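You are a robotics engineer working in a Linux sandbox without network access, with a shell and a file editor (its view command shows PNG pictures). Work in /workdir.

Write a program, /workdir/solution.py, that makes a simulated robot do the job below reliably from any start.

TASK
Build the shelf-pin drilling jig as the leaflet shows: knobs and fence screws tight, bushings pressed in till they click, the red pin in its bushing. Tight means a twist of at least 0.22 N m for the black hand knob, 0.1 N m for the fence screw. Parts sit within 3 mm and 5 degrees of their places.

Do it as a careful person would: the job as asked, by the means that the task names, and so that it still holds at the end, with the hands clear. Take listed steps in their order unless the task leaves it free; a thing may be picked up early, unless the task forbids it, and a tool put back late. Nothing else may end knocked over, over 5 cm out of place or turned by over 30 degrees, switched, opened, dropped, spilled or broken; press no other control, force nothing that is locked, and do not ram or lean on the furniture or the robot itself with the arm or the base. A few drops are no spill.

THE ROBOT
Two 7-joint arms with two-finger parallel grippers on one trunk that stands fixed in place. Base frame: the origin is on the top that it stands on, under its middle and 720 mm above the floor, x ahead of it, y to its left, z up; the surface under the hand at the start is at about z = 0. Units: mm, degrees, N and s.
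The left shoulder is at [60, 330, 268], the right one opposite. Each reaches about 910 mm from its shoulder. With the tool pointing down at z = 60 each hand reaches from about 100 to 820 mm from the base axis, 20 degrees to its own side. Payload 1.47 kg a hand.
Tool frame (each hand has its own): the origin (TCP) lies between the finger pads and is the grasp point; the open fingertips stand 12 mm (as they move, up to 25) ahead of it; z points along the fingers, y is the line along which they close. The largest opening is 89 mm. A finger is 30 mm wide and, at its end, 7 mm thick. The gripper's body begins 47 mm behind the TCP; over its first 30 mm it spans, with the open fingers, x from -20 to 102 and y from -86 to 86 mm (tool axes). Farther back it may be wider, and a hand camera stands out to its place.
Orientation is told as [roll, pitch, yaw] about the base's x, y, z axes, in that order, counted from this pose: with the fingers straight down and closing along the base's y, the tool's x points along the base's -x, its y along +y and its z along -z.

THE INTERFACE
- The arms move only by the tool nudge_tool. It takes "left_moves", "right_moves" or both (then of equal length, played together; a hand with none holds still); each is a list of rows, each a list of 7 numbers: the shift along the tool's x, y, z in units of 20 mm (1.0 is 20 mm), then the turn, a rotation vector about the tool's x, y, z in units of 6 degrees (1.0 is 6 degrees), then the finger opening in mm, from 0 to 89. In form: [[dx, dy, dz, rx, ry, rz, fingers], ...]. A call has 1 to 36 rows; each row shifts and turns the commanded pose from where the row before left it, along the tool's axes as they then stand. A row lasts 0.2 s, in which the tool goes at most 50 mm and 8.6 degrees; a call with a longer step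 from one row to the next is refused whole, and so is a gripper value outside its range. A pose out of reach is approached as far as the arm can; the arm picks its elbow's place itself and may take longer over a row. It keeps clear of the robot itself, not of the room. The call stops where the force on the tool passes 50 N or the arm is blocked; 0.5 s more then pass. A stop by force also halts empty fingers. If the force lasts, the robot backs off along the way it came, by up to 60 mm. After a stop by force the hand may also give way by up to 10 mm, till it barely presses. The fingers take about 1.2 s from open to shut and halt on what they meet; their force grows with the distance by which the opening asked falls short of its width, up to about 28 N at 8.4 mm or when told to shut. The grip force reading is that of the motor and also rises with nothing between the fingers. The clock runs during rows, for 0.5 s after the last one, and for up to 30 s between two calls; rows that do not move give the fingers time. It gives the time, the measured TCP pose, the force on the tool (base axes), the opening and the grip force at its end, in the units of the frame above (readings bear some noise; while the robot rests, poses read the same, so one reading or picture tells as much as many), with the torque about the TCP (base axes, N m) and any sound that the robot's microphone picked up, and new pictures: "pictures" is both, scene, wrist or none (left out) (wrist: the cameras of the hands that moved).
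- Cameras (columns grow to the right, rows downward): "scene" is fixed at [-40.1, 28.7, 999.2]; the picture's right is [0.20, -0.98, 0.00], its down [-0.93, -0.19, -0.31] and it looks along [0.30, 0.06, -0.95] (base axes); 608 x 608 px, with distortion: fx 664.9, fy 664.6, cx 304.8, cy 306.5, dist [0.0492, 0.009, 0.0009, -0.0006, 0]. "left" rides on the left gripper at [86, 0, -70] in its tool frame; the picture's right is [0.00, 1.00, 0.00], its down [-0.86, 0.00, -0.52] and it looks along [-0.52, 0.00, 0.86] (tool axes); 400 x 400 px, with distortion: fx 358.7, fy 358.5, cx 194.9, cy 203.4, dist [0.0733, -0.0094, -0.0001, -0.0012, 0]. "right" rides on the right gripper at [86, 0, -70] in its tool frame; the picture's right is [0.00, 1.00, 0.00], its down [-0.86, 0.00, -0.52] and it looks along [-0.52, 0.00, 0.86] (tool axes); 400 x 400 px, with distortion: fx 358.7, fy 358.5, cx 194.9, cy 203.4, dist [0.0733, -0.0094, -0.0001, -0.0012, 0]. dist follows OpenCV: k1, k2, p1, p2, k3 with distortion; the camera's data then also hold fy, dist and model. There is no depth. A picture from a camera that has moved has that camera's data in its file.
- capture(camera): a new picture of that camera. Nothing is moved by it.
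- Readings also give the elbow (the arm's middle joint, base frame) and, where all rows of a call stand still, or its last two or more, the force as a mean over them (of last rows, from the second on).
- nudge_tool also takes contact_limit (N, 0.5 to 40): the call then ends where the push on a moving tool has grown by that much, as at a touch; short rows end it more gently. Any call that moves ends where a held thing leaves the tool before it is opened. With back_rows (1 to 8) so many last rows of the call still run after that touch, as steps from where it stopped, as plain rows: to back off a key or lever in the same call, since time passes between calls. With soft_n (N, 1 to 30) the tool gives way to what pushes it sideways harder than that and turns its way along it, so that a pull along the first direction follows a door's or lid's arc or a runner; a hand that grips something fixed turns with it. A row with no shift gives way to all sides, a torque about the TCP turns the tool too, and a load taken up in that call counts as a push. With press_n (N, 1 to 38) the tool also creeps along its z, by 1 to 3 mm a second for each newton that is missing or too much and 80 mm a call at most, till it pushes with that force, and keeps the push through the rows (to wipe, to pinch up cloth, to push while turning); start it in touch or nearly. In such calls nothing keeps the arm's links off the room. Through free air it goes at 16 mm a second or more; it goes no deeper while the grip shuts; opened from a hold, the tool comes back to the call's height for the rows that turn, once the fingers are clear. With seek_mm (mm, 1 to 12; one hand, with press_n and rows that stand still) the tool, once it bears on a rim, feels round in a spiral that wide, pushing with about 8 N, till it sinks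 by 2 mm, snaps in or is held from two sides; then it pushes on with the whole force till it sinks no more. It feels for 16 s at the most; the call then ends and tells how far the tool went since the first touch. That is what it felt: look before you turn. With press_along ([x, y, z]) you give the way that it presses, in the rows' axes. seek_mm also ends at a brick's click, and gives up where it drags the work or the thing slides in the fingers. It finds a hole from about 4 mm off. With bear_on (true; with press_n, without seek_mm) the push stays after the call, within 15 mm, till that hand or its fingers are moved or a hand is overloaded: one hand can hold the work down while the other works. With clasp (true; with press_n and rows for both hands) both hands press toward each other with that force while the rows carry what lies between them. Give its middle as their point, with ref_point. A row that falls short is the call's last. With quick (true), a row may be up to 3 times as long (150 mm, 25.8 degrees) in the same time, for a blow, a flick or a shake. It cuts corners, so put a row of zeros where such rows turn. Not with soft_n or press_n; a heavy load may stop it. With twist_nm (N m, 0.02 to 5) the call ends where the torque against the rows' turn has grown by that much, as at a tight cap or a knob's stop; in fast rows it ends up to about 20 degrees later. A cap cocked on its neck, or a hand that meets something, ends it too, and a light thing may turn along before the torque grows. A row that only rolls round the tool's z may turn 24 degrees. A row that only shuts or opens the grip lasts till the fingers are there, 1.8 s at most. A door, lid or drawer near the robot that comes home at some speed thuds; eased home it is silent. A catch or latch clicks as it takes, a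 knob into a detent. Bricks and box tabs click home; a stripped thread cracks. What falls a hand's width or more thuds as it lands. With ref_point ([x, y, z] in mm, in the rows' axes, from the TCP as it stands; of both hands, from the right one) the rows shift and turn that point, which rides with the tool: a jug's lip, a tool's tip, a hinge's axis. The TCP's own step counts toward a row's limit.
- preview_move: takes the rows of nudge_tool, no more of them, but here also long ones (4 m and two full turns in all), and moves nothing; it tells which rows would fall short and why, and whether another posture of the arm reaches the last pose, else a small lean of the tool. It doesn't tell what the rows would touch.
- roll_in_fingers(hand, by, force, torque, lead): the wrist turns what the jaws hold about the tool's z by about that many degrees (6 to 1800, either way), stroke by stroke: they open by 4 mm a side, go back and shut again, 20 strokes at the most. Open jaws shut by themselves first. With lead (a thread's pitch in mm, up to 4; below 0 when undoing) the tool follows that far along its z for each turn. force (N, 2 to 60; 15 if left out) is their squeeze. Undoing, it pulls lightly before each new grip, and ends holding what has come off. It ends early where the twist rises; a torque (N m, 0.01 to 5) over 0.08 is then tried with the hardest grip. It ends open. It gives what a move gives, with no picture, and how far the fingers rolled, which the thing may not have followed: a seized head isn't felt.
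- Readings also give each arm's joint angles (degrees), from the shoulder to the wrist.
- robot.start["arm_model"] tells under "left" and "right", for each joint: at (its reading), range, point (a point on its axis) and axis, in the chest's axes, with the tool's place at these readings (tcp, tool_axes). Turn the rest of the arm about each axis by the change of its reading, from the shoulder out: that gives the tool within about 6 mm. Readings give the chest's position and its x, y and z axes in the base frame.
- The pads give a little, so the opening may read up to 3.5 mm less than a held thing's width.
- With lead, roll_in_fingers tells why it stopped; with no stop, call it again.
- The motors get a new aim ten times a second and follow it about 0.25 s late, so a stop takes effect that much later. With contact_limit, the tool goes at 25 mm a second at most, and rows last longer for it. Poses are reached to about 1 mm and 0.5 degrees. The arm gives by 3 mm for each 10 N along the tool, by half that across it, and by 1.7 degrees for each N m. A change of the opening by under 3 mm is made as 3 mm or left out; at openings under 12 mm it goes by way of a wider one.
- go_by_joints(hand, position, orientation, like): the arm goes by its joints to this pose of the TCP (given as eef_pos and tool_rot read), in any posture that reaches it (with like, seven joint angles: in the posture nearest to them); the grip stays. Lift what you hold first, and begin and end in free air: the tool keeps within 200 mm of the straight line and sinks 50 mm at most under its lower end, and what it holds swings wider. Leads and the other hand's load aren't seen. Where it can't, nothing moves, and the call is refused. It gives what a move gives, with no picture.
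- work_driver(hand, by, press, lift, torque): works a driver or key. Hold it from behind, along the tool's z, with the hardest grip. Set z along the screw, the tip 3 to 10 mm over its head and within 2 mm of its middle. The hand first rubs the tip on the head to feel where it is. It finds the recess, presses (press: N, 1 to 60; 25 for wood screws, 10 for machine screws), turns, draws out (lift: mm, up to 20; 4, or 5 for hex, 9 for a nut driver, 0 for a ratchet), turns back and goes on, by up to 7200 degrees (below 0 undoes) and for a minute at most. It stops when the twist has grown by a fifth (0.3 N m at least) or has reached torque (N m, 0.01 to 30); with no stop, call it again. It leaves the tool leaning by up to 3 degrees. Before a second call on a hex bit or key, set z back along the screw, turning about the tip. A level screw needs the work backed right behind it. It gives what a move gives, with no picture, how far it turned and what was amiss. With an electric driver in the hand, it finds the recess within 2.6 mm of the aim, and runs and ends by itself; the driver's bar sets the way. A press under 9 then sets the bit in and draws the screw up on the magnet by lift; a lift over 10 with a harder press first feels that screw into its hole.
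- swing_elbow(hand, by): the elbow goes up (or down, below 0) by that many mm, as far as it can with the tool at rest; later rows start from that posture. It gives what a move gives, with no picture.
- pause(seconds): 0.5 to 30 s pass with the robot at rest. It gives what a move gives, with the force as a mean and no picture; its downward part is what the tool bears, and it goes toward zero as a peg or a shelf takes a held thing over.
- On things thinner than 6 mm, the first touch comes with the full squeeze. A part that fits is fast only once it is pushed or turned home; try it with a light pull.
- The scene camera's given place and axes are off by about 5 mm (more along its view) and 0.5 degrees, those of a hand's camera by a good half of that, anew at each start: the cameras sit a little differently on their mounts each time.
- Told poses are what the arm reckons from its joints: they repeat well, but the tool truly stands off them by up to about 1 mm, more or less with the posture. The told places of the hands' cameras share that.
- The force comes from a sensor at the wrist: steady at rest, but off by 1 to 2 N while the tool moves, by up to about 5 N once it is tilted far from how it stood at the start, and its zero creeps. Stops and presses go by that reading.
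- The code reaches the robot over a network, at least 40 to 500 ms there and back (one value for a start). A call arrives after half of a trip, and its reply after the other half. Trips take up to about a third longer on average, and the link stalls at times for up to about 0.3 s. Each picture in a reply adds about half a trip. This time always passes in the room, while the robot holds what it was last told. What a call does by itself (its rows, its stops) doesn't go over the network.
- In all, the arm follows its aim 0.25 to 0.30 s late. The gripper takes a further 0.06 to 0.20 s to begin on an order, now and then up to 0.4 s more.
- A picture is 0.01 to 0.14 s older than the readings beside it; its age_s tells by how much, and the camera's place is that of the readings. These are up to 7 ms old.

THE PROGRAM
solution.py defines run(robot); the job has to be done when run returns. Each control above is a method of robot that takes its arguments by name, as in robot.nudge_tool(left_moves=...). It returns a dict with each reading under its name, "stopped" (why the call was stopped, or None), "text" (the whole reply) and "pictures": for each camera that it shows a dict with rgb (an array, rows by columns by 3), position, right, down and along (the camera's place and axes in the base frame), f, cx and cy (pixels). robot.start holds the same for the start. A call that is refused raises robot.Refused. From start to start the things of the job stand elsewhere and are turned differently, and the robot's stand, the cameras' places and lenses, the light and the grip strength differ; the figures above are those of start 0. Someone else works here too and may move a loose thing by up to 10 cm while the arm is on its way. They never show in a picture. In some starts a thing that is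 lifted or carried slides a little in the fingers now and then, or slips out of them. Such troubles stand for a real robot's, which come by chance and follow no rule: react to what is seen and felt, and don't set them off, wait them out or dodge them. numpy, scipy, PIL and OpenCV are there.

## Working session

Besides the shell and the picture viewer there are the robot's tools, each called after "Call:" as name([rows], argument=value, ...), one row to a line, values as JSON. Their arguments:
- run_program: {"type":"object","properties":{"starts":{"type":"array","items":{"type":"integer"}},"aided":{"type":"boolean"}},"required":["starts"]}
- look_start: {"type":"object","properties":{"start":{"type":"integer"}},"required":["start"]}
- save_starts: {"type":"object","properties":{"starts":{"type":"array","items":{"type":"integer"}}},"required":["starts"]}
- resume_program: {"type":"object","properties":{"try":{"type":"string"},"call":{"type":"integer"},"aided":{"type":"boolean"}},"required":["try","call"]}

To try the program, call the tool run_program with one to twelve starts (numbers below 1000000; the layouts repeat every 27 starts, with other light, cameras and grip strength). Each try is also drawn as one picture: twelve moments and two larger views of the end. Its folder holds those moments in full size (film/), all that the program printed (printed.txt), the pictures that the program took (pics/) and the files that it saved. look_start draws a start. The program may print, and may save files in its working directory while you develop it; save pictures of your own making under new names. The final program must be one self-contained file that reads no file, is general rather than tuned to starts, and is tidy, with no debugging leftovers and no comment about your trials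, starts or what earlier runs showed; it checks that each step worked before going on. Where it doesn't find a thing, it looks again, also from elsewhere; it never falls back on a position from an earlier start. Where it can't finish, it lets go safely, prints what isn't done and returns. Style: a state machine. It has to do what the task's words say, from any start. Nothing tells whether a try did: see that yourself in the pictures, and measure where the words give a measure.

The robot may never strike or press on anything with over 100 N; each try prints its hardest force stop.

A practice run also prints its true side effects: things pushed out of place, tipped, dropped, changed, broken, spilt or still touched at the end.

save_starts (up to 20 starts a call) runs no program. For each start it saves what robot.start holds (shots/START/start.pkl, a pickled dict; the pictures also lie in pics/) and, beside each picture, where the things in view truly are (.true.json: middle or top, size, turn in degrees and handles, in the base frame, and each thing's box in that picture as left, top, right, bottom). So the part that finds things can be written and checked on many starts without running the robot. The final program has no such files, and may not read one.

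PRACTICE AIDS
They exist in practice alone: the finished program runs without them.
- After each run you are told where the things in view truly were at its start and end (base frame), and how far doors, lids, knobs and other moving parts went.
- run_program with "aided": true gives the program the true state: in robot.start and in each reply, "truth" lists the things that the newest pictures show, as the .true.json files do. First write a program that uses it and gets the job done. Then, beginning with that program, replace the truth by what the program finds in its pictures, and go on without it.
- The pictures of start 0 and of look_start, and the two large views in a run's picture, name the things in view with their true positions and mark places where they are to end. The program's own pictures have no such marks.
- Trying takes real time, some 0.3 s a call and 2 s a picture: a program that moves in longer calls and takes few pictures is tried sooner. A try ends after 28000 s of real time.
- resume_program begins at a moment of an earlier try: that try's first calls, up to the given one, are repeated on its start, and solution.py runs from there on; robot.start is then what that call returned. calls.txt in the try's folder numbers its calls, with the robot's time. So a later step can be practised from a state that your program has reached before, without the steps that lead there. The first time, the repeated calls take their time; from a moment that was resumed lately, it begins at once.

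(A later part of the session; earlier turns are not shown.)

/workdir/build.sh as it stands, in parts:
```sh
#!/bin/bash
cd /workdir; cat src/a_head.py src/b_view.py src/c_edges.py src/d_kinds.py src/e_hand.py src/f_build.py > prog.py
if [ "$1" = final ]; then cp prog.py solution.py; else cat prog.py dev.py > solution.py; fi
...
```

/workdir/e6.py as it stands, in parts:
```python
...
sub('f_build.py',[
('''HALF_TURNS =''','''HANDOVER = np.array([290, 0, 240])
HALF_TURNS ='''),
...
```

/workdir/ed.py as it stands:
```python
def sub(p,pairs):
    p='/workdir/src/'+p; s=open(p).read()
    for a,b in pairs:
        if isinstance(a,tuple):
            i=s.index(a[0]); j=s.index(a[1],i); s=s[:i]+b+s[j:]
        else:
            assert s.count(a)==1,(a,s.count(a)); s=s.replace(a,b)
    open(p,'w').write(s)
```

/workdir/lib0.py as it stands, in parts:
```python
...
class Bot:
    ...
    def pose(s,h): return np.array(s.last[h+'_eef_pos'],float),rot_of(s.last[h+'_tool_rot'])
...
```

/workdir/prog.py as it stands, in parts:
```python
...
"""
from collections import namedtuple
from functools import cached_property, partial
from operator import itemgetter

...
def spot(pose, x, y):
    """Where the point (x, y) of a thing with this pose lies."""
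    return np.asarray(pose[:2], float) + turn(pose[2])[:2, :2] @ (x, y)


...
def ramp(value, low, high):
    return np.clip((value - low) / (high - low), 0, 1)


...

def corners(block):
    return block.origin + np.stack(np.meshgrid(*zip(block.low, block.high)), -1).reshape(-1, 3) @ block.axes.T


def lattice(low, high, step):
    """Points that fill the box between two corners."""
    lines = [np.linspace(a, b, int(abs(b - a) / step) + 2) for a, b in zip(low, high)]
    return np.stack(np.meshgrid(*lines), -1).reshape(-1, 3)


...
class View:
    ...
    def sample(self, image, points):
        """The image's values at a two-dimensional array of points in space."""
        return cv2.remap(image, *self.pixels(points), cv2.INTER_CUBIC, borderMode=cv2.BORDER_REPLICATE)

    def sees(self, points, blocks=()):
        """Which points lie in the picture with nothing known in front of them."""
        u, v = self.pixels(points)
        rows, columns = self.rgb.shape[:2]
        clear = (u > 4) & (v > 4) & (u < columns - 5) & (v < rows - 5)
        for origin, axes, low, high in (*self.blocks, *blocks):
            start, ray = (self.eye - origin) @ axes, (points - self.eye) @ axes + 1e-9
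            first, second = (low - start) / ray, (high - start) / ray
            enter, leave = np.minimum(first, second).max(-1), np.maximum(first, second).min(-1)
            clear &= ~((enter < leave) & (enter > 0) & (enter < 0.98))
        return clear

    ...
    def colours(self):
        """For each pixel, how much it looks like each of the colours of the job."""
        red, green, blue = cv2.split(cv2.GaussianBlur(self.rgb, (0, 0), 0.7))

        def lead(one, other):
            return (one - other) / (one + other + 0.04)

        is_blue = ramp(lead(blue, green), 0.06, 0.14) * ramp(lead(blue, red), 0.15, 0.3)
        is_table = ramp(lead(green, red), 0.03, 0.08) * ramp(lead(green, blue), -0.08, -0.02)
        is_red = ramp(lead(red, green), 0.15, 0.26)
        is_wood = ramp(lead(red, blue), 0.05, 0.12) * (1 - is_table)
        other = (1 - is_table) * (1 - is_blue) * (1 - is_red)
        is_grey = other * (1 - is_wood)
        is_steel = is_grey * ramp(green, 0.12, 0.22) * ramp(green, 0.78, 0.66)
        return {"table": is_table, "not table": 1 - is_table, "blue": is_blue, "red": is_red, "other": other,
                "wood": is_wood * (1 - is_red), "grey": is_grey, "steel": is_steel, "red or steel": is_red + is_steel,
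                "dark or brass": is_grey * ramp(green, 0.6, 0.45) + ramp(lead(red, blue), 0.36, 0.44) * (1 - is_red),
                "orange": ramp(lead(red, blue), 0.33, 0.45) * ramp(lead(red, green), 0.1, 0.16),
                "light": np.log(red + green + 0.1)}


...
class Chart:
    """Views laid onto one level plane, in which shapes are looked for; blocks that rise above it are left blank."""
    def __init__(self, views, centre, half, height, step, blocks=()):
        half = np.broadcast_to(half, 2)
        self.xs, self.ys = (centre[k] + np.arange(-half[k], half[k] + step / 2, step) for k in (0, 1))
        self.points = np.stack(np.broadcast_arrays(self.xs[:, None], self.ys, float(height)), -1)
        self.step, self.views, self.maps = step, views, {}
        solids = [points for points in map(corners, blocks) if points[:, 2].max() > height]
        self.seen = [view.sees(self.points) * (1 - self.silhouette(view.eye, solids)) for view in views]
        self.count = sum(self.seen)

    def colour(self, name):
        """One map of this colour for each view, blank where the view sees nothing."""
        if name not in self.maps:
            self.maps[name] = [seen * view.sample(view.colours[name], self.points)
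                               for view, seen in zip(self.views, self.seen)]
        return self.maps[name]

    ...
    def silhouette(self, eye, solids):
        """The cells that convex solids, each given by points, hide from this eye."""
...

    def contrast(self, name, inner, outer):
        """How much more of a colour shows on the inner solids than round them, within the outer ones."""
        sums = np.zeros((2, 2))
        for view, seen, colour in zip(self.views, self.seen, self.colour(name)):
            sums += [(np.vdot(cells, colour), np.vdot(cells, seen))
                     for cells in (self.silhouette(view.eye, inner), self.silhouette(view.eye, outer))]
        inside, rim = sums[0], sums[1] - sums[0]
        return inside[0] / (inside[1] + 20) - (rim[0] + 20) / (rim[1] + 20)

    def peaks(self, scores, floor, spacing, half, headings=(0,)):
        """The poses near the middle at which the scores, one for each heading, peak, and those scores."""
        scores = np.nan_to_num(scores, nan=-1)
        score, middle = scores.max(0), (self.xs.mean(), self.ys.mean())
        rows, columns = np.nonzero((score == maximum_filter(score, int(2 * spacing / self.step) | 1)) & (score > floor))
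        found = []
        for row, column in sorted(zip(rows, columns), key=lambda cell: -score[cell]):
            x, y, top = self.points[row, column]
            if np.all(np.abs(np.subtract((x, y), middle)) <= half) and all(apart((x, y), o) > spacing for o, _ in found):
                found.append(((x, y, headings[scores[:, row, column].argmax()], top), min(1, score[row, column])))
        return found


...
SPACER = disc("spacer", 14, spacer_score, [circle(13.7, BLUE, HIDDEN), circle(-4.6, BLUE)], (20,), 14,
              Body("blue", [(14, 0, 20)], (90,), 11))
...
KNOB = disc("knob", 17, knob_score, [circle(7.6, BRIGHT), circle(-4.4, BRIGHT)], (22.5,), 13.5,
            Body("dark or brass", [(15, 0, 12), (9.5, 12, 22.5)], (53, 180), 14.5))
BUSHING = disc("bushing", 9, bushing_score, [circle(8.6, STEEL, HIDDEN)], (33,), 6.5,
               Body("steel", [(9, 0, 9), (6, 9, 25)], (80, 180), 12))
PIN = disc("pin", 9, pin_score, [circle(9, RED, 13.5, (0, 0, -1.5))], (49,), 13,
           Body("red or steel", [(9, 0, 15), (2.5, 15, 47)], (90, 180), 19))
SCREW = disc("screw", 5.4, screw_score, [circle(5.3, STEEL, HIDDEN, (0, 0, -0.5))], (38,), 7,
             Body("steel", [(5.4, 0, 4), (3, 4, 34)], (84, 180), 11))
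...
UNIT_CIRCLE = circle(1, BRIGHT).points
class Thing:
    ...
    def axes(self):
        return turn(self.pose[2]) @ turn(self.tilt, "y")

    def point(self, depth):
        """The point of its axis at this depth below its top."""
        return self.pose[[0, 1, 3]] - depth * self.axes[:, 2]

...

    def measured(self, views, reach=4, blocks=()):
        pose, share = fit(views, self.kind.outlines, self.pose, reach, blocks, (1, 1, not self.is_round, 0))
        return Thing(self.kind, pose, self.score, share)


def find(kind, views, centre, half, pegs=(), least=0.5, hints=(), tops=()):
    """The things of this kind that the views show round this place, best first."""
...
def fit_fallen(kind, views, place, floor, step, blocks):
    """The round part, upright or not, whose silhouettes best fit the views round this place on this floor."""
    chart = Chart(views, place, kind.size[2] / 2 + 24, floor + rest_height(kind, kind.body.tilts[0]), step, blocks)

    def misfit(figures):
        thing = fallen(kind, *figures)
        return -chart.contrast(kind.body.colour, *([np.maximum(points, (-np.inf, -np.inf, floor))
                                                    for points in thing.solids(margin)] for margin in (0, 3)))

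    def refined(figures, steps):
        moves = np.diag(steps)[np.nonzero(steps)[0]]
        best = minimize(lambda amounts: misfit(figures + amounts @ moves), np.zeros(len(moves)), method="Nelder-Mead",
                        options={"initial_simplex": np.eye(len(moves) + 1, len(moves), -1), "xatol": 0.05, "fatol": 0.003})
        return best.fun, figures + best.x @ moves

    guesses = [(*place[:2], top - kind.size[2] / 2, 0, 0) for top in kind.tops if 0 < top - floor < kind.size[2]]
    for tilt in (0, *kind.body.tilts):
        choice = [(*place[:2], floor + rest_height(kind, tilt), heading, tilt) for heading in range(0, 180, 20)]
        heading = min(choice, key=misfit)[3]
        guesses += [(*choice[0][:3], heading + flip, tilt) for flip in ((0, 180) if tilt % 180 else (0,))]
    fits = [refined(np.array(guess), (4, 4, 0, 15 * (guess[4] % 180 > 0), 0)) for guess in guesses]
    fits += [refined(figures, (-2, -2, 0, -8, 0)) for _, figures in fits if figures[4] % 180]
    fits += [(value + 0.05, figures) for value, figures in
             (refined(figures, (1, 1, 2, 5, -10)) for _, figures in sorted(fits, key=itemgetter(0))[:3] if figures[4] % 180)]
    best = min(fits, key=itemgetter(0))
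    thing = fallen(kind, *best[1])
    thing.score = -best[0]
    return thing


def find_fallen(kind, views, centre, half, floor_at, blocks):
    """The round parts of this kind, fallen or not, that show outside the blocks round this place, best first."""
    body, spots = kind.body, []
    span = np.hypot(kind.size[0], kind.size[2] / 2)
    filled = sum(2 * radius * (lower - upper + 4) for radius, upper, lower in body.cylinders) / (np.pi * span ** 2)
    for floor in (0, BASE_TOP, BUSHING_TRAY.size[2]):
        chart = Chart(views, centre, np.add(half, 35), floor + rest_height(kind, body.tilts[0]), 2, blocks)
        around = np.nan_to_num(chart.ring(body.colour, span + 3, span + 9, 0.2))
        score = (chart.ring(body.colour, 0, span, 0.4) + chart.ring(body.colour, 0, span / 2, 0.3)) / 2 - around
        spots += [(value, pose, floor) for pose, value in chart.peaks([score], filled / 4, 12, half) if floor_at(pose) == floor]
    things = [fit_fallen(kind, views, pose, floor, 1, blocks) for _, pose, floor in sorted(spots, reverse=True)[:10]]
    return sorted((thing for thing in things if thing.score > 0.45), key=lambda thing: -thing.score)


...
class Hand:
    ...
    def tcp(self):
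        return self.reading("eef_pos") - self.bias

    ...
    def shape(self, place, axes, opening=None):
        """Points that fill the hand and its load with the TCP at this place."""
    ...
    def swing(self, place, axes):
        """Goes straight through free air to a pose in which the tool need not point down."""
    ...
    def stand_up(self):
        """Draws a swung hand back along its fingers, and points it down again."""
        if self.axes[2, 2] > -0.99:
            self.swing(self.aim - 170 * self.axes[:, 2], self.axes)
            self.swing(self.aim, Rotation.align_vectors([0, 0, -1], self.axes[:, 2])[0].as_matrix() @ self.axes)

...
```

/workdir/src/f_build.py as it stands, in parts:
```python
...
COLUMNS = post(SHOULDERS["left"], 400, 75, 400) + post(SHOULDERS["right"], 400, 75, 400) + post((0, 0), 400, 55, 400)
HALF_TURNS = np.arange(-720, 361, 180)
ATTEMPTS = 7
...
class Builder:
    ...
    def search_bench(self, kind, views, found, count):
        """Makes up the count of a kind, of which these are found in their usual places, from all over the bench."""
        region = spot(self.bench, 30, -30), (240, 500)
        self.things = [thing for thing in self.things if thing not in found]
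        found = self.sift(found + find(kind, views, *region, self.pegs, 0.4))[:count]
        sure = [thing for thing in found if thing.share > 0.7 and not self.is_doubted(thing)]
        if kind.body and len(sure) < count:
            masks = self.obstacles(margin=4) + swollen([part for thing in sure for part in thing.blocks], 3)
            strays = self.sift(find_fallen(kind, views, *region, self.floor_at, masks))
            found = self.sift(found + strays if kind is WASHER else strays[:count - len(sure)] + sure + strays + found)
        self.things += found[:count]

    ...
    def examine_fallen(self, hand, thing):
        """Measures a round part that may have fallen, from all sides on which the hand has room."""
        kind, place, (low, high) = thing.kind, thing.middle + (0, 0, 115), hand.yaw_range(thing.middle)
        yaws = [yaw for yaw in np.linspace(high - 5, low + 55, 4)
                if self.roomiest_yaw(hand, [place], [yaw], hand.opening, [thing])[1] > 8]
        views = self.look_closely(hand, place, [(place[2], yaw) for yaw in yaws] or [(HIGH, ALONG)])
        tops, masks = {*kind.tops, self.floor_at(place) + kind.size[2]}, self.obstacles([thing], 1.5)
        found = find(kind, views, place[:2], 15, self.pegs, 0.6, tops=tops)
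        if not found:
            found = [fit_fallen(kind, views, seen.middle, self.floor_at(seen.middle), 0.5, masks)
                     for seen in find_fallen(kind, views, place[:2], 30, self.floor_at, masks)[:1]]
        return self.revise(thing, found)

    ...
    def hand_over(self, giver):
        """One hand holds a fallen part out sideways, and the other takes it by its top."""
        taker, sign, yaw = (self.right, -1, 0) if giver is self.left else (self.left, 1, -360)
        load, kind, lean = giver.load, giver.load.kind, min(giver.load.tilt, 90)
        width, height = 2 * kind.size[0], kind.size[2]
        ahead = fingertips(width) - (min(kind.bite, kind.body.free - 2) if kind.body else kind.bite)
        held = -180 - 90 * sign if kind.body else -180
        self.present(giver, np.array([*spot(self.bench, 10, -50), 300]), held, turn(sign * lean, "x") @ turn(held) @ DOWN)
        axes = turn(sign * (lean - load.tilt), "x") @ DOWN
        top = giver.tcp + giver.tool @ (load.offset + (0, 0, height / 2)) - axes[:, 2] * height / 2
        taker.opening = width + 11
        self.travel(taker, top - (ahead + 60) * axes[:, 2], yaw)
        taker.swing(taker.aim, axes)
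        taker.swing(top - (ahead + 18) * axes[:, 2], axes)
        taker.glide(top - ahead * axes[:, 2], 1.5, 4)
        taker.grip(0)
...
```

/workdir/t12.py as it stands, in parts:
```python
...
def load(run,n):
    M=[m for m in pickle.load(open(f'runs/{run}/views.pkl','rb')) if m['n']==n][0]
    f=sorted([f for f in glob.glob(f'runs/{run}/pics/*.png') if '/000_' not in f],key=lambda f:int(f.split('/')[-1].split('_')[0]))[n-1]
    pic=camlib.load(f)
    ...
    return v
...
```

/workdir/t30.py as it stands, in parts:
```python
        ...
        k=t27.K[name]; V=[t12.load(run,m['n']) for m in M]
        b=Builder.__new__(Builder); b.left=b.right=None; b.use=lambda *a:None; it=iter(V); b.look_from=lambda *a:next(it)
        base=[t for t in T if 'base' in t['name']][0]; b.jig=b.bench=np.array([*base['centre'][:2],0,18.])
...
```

View /workdir/m1.png

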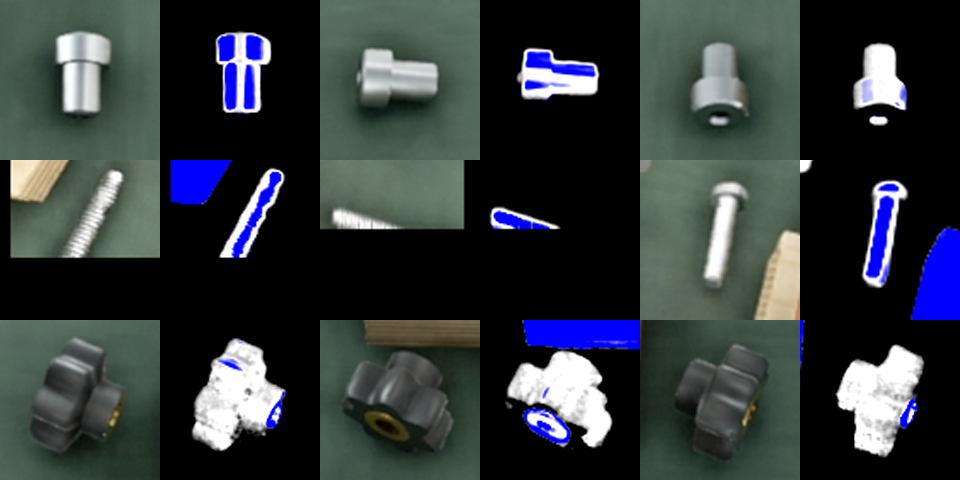

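```bash
cd /workdir && cat > t29.py <<'EOF'
import cv2,numpy as np,json,glob,camlib
from prog import *
def lead(a,b): return (a-b)/(a+b+0.04)
import pickle,t12,os
for run in sorted(os.listdir('runs')):
    if not os.path.exists(f'runs/{run}/views.pkl') or int(run[:3])<30: continue
    M=pickle.load(open(f'runs/{run}/views.pkl','rb'))
    T=[m for m in M if m['state']=='press in bushing 1' and m['tcp'][2]<120]
    for side in ('left','right'):
        C=[m for m in M if m['state']==f'calibrate the {side} hand']
        T=[m for m in M if m['state']==('press in bushing 1' if side=='left' else 'set screw 1') and m['tcp'][2]<120 and m['side']==side]
        if not(C and T): continue
        out=[]
        for m,top,rs in ((C[0],18,(10,14)),(T[0],33 if side=='left' else 38,(5,6.5) if side=='left' else (3.5,4.2))):
            v=t12.load(run,m['n']); P=np.array([[(*spot((*v.tcp[:2],a),r,0),top) for a in range(0,360,20)] for r in rs])
            c=v.sample(v.rgb,P)[v.sees(P)]; r,g,b=np.median(c,0); t=np.median(v.rgb[v.colours['table']>0.9],0)
            out.append('%5.2f g%.2f (table %5.2f)'%(lead(r,b),g,lead(t[0],t[2])))
        print(run,side[0],'base',out[0],'| steel',out[1])
EOF
python t29.py
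```

```text
031_start56 l base  0.11 g0.84 (table -0.11) | steel -0.10 g0.40 (table -0.12)
031_start56 r base  0.09 g0.80 (table -0.06) | steel  0.00 g0.57 (table -0.09)
031_start62 l base  0.19 g0.69 (table  0.01) | steel -0.01 g0.45 (table -0.01)
031_start62 r base  0.14 g0.64 (table -0.01) | steel  0.01 g0.67 (table -0.02)
031_start70 l base  0.07 g0.83 (table -0.10) | steel -0.09 g0.47 (table -0.10)
031_start70 r base  0.07 g0.82 (table -0.05) | steel -0.04 g0.53 (table -0.07)
031_start77 l base  0.10 g0.81 (table -0.07) | steel -0.08 g0.31 (table -0.08)
031_start77 r base  0.11 g0.83 (table -0.05) | steel -0.00 g0.56 (table -0.06)
033_start81 l base  0.17 g0.64 (table -0.03) | steel -0.03 g0.29 (table -0.04)
033_start81 r base  0.11 g0.72 (table -0.06) | steel -0.07 g0.36 (table -0.08)
033_start83 l base  0.05 g0.94 (table -0.09) | steel -0.09 g0.45 (table -0.10)
033_start83 r base  0.06 g0.90 (table -0.07) | steel -0.05 g0.48 (table -0.09)
033_start87 l base  0.07 g1.00 (table -0.03) | steel -0.03 g0.47 (table -0.04)
033_start87 r base  0.05 g0.85 (table -0.07) | steel -0.01 g0.45 (table -0.08)
033_start88 l base  0.20 g0.61 (table  0.03) | steel -0.01 g0.24 (table -0.01)
033_start88 r base  0.18 g0.64 (table  0.06) | steel  0.03 g0.43 (table  0.02)
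033_start91 l base  0.17 g0.64 (table  0.00) | steel  0.00 g0.57 (table -0.03)
037_start146 l base  0.17 g0.65 (table -0.03) | steel -0.05 g0.40 (table -0.05)
037_start146 r base  0.21 g0.74 (table  0.00) | steel  0.02 g0.72 (table -0.01)
```

```bash
cd /workdir && python - <<'EOF'
from ed import sub
sub('a_head.py',[(("def corners(block)","def lattice("),'''def corners(block, height):
    """The corners of the block's part above this height."""
    points = block.origin + np.stack(np.meshgrid(*zip(block.low, block.high)), -1).reshape(-1, 3) @ block.axes.T
    return points + np.maximum(0, height - points[:, 2:]) * block.axes[:, 2] / block.axes[2, 2]


''')])
sub('b_view.py',[
('''    def sees(self, points, blocks=()):
        """Which points lie in the picture with nothing known in front of them."""
        u, v = self.pixels(points)
        rows, columns = self.rgb.shape[:2]
        clear = (u > 4) & (v > 4) & (u < columns - 5) & (v < rows - 5)
''','''    def frames(self, u, v):
        rows, columns = self.rgb.shape[:2]
        return (u > 4) & (v > 4) & (u < columns - 5) & (v < rows - 5)

    def sees(self, points, blocks=()):
        """Which points lie in the picture with nothing known in front of them."""
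        clear = self.frames(*self.pixels(points))
'''),
(("        is_steel = is_grey",'                "orange"'),'''        warmth = lead(red, blue) - np.average(lead(red, blue), weights=is_table + 1e-6)
        is_steel = other * ramp(warmth, 0.125, 0.085) * ramp(green, 0.12, 0.22)
        is_brass = ramp(warmth, 0.38, 0.46) * (1 - is_red)
        return {"table": is_table, "not table": 1 - is_table, "blue": is_blue, "red": is_red, "other": other,
                "wood": is_wood * (1 - is_red), "grey": is_grey, "steel": is_steel, "red or steel": is_red + is_steel,
                "brass": is_brass, "dark or brass": is_grey * ramp(green, 0.6, 0.45) + is_brass,
'''),
(("        solids = [points for points in map","        self.count = sum"),'''        self.pixels, self.seen = [view.pixels(self.points) for view in views], []
        for view, pixels in zip(views, self.pixels):
            solids = [corners(block, height) for block in (*view.blocks, *blocks) if corners(block, 0)[:, 2].max() > height]
            self.seen.append(view.frames(*pixels) * (1 - self.silhouette(view.eye, solids)))
'''),
('''            self.maps[name] = [seen * view.sample(view.colours[name], self.points)
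                               for view, seen in zip(self.views, self.seen)]''',
'''            self.maps[name] = [seen * cv2.remap(view.colours[name], *pixels, cv2.INTER_CUBIC)
                               for view, pixels, seen in zip(self.views, self.pixels, self.seen)]'''),
(("    def contrast(","    def peaks("),'''    def contrast(self, name, inner, outer):
        """How much more of a colour shows on the solids that `inner` gives for an eye than on the rest of the outer."""
        sums = np.zeros((2, 2))
        for view, seen, colour in zip(self.views, self.seen, self.colour(name)):
            sums += [(np.vdot(cells, colour), np.vdot(cells, seen))
                     for cells in (self.silhouette(view.eye, inner(view.eye)), self.silhouette(view.eye, outer))]
        inside, rim = sums[0], sums[1] - sums[0]
        return inside[0] / (inside[1] + 20) - (rim[0] + 20) / (rim[1] + 20)

'''),
])
sub('d_kinds.py',[
("[(15, 0, 12), (9.5, 12, 22.5)], (53, 180), 14.5))","[(15.5, 0, 12), (9.5, 12, 22.5)], (53, 90, 180), 14.5))"),
("    def measured(self","""    def brass_face(self, eye):
        \"\"\"Points round that end of a knob's brass core which shows to this eye, if one does.\"\"\"
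        return [self.point(depth) + radius * UNIT_CIRCLE @ self.axes.T for radius, depth, way in ((7.6, 0, 1), (8.5, 22.5, -1))
                if way * (eye - self.point(depth)) @ self.axes[:, 2] > 0]

    def measured(self"""),
('''    chart = Chart(views, place, kind.size[2] / 2 + 24''','''    middle = np.array([[*place[:2], floor + 10]])
    views = sorted(views, key=lambda view: (not view.sees(middle)[0], np.linalg.norm(view.eye - middle)))[:5]
    chart = Chart(views, place, kind.size[2] / 2 + 24'''),
(("        return -chart.contrast(kind.body.colour","    def refined"),'''        inner, outer = ([points.clip((-np.inf, -np.inf, floor)) for points in thing.solids(margin)] for margin in (0, 3))
        brass = chart.contrast("brass", thing.brass_face, outer) if kind is KNOB else 0
        return -chart.contrast(kind.body.colour, lambda eye: inner, outer) - brass / 3

'''),
("if thing.score > 0.45), key","if thing.score > 0.4), key"),
])
sub('e_hand.py',[('''            self.swing(self.aim - 170 * self.axes[:, 2], self.axes)
''','''            with suppress(OutOfReach):
                self.swing(self.aim - 170 * self.axes[:, 2], self.axes)
''')])
sub('a_head.py',[("from collections import namedtuple\n","from collections import namedtuple\nfrom contextlib import suppress\n")])
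sub('f_build.py',[("np.array([*spot(self.bench, 10, -50), 300])","HANDOVER"),("HALF_TURNS = np","HANDOVER = np.array([290, 0, 330])\nHALF_TURNS = np"),
("region = spot(self.bench, 30, -30), (240, 500)","region = spot(self.bench, 30, -65), (240, 470)")])
EOF
./build.sh; python t27.py | cut -c1-110
cat > t33.py <<'EOF'
import numpy as np,t12,time,t27
from prog import *
np.set_printoptions(suppress=True,precision=1)
for run,ns,c,kind in (('037_start146',(254,255,256,257),(139,96,8),BUSHING),('037_start146',(390,391,392,393),(206.5,-93.4,4),SCREW),('037_start146',(83,84,85,86),(313,417,16),KNOB),('037_start146',(307,308,309,310),(261,-105,23),PIN),('036_start139',(45,46,47,48),(222,-14,28),SPACER)):
    V=[t12.load(run,n) for n in ns]; t0=time.time(); fl=18 if c[2]==28 else 0
    F=find_fallen(kind,V,np.array(c[:2])+4,30,lambda p:fl,[]); th=fit_fallen(kind,V,F[0].middle,fl,0.5,[])
    print(kind.name,th.middle-c,'tilt %.0f head %.0f q %.2f %.1fs'%(th.tilt,th.pose[2],th.score,time.time()-t0),[(t.pose,t.share) for t in find(kind,V,c[:2],15,(),0.3,tops=(fl+kind.size[2],))])
EOF
python t33.py
```

```text
spacer [343. 343.  14.] 90 | d [-0.4 -0.8  0. ] tilt 90 head 97 q 0.89  5 views 0.2s
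bushing [280. 293.  32.] 80 | d [-0.  -0.2  0.3] tilt 80 head 177 q 0.61  5 views 0.3s
bushing [290. 324.  32.] 80 | d [ -0.7  -4.5 -10.1] tilt 86 head 202 q 0.65  5 views 0.3s
screw [ 364. -143.    4.] 84 | d [0.4 1.  0.8] tilt 84 head 178 q 0.71  10 views 0.3s
washer [ 260. -222.   28.] 54 | d [-2.4 -6.2 -0.2] tilt 50 head 262 q 0.13  8 views 0.2s
spacer [385. 270.  14.] 90 | d [-0.   1.7  0. ] tilt 90 head 73 q 0.78  5 views 0.2s
bushing [266. 225.   8.] 80 | d [-0.5  0.7  0.3] tilt 80 head 81 q 0.73  8 views 0.2s
bushing [261. 262.  30.] 62 | d [-1.1  1.8  2.3] tilt 80 head 339 q 0.51  5 views 0.3s
bushing [246. 314.  30.] 90 | d [-0.3  2.7  2.3] tilt 80 head 173 q 0.57  3 views 0.2s
bushing [291. 219.  13.] 180 | d [-0.3  1.5 -0.5] tilt 180 head 20 q 0.69  8 views 0.2s
knob [456. 279.  11.] 180 | d [0.2 1.2 0.3] tilt 180 head 0 q 0.84  5 views 0.8s
screw [ 317. -103.    4.] 84 | d [-0.2  1.4  0.8] tilt 84 head 319 q 0.61  9 views 0.3s
knob [363. 424.  11.] 180 | d [-1.4  1.6  0.3] tilt 180 head 120 q 0.87  3 views 0.5s
washer [ 245. -251.   19.] 180 | d [-0.3 -1.4  0. ] tilt 0 head 80 q 0.74  8 views 0.2s
pin [ 177. -166.    9.] 90 | d [ 1.3 -2.6 -0. ] tilt 90 head 129 q 0.76  6 views 0.2s
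bushing [270. 321.  32.] 80 | d [-0.6 -2.7  0.3] tilt 80 head 339 q 0.56  5 views 0.3s
bushing [264. 215.   8.] 80 | d [ 0.4 -3.1  0.3] tilt 80 head 10 q 0.68  8 views 0.3s
knob [439. 267.  14.] 53 | d [ 1.2 -1.6  0.4] tilt 53 head 71 q 0.74  5 views 0.9s
screw [282. -64.  22.] 84 | d [ 0.1 -1.6  0.8] tilt 84 head 136 q 0.55  9 views 0.3s
bushing [-0.6 -0.5  0.3] tilt 80 head 271 q 0.74 0.5s []
screw [-0.1 -0.2  0.8] tilt 84 head 182 q 0.75 0.5s []
knob [-0.5 -1.2 -0.5] tilt 90 head 68 q 0.88 1.6s []
pin [ 0.2 -0.9  0.5] tilt 180 head 60 q 0.59 0.5s []
spacer [-1.  -0.5  4. ] tilt 90 head 4 q 0.77 0.3s [(array([220.9, -14.6,   0. ,  38. ]), np.float64(0.6842105263157895))]
```

```bash
cd /workdir && python - <<'EOF'
from ed import sub
sub('b_view.py',[("ramp(warmth, 0.125, 0.085)","ramp(warmth, 0.16, 0.09)")])
sub('f_build.py',[("self.pegs, 0.6, tops=tops)","self.pegs, 0.5, tops=tops)")])
EOF
./build.sh; python t27.py | grep "bush\|screw\|washer" | cut -c1-100
cat > t33.py <<'EOF'
import numpy as np,t12,time,t27
from prog import *
np.set_printoptions(suppress=True,precision=1)
for run,ns,c,kind in (('037_start146',(34,35,36,37),(376,333,10),SPACER),('037_start146',(55,56,57,58),(376,205,14),SPACER),('037_start146',(59,60,61,62),(139,94,14),SPACER),('037_start139',(34,35,36),(294,-133,14),SPACER),('036_start146',(37,38,39,40),(278,227,14),SPACER),('037_start146',(307,308,309,310),(261,-105,23),PIN),('037_start146',(250,251,252,253),(294,280,32),BUSHING)):
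    V=[t12.load(run,n) for n in ns]
    print(kind.name,c,[(t.pose,round(float(t.share),2)) for t in find(kind,V,c[:2],15,(),0.1,tops={*kind.tops,kind.size[2]})])
EOF
python t33.py; sed -i 's/it=iter(V)/it=iter(V+V[-1:])/' t30.py; time python t30.py | grep -v "^      " | cut -c1-220
```

```text
bushing [280. 293.  32.] 80 | d [-0.7 -0.7  0.3] tilt 80 head 179 q 0.65  5 views 0.3s
bushing [290. 324.  32.] 80 | d [-0.5 -4.4 -9.7] tilt 88 head 200 q 0.67  5 views 0.4s
screw [ 364. -143.    4.] 84 | d [0.4 0.6 0.8] tilt 84 head 179 q 0.73  10 views 0.3s
washer [ 260. -222.   28.] 54 | d [-0.2  0.4 -0.2] tilt 50 head 17 q 0.17  8 views 0.3s
bushing [266. 225.   8.] 80 | d [-0.4  0.7  0.3] tilt 80 head 81 q 0.74  8 views 0.2s
bushing [261. 262.  30.] 62 | d [-0.8  2.3  2.3] tilt 80 head 332 q 0.55  5 views 0.3s
bushing [246. 314.  30.] 90 | d [0.1 2.6 2.3] tilt 80 head 173 q 0.60  3 views 0.2s
bushing [291. 219.  13.] 180 | d [-0.3  1.4 -0.5] tilt 180 head 20 q 0.70  8 views 0.2s
screw [ 317. -103.    4.] 84 | d [-0.2  1.4  0.8] tilt 84 head 319 q 0.62  9 views 0.3s
washer [ 245. -251.   19.] 180 | d [-0.2 -1.7  0. ] tilt 0 head 80 q 0.75  8 views 0.3s
bushing [270. 321.  32.] 80 | d [-0.2 -2.3  0.3] tilt 80 head -17 q 0.59  5 views 0.3s
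bushing [264. 215.   8.] 80 | d [ 0.2 -2.5  0.3] tilt 80 head 13 q 0.69  8 views 0.3s
screw [282. -64.  22.] 84 | d [ 0.8 -2.   0.8] tilt 84 head 133 q 0.62  9 views 0.3s
spacer (376, 333, 10) [(array([375.8, 333.3,   0. ,  20. ]), 0.46)]
spacer (376, 205, 14) [(array([372.7, 214. ,   0. ,  20. ]), 0.15)]
spacer (139, 94, 14) [(array([139.4,  94.2,   0. ,  20. ]), 0.26)]
spacer (294, -133, 14) [(array([ 281.8, -130.9,    0. ,   20. ]), 0.19)]
spacer (278, 227, 14) [(array([277.8, 229.6,   0. ,  20. ]), 0.28)]
pin (261, -105, 23) []
bushing (294, 280, 32) []
035_start108 drill bushing [([254.0, 364.0, 21.0], 0), ([253.0, 315.0, 21.0], 0), ([254.0, 266.0, 21.0], 0), ([280.0, 293.0, 32.0], 80), ([290.0, 324.0, 32.0], 80), ([306.0, 265.0, 21.0], 0)]
   bushing 3s
   => [290. 324.  32.] t80 s1.00; [280. 292.  32.] t80 s1.00; [254. 316.  20.] t0 s1.00; [255. 266.  20.] t0 s1.00; [254. 365.  20.] t0 s1.00; [306. 266.  20.] t0 s0.95;
035_start108 fence screw [([364.0, -143.0, 4.0], 84)]
   screw 3s
   => [ 366. -143.    5.] t84 s1.00; [273. 292.  21.] t0 s1.00;
035_start108 jig spacer [([320.0, 220.0, 10.0], 0), ([343.0, 343.0, 14.0], 90)]
   spacer 1s
   => [343. 342.  14.] t90 s1.00; [320. 220.  10.] t0 s0.90;
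035_start119 black hand knob [([456.0, 279.0, 11.0], 180), ([363.0, 424.0, 11.0], 180)]
   knob 10s
   => [ 389. -157.   13.] t107 s1.00; [362. 426.  11.] t180 s1.00;
035_start119 drill bushing [([254.0, 365.0, 21.0], 0), ([266.0, 225.0, 8.0], 80), ([261.0, 262.0, 30.0], 62), ([306.0, 365.0, 21.0], 0), ([246.0, 314.0, 30.0], 90), ([291.0, 219.0, 13.0], 180)]
   bushing 2s
   => [265. 225.   8.] t80 s1.00; [291. 220.  13.] t180 s1.00; [246. 317.  32.] t80 s1.00; [260. 264.  32.] t80 s1.00; [305. 366.  20.] t0 s1.00; [253. 367.  20.] t0 s0.98;
035_start119 fence screw [([317.0, -103.0, 4.0], 84)]
   screw 2s
   => [ 317. -102.    5.] t84 s1.00; [ 326. -201.   11.] t45 s1.00;
035_start119 fender washer [([260.0, -222.0, 28.0], 54), ([254.0, -165.0, 29.0], 0)]
   washer 3s
   => [ 254. -164.   29.] t0 s1.00; [ 260. -221.   29.] t0 s0.62;
035_start119 jig spacer [([385.0, 270.0, 14.0], 90), ([352.0, 330.0, 10.0], 0)]
   spacer 1s
   => [385. 272.  14.] t90 s1.00; [351. 332.  10.] t0 s0.88;
035_start124 black hand knob [([439.0, 267.0, 14.0], 53)]
   knob 11s
   => [ 429. -161.   16.] t90 s1.00; [476. 362.  11.] t0 s0.80;
035_start124 drill bushing [([254.0, 365.0, 21.0], 0), ([270.0, 321.0, 32.0], 80), ([254.0, 265.0, 21.0], 0), ([306.0, 365.0, 21.0], 0), ([306.0, 315.0, 21.0], 0), ([264.0, 215.0, 8.0], 80)]
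   bushing 3s
   => [ 245. -243.   26.] t80 s1.00; [270. 318.  32.] t80 s1.00; [255. 364.  20.] t0 s0.98; [254. 264.  20.] t0 s0.97; [306. 364.  20.] t0 s0.92; [307. 314.  20.] t0 s0.85;
035_start124 fence screw [([282.0, -64.0, 22.0], 84)]
   screw 3s
   => [267. 317.  22.] t40 s1.00; [283. -67.  23.] t84 s1.00;
035_start124 fender washer [([254.0, -165.0, 29.0], 0), ([245.0, -251.0, 19.0], 180)]
   => [ 254. -167.   29.] t0 s1.00; [ 246. -253.   19.] t0 s0.99;
035_start124 index pin [([177.0, -166.0, 9.0], 90)]
   pin 3s
   => [ 247. -260.   -2.] t23 s1.00;
real	2m18.085s
user	2m17.796s
sys	0m0.921s
```

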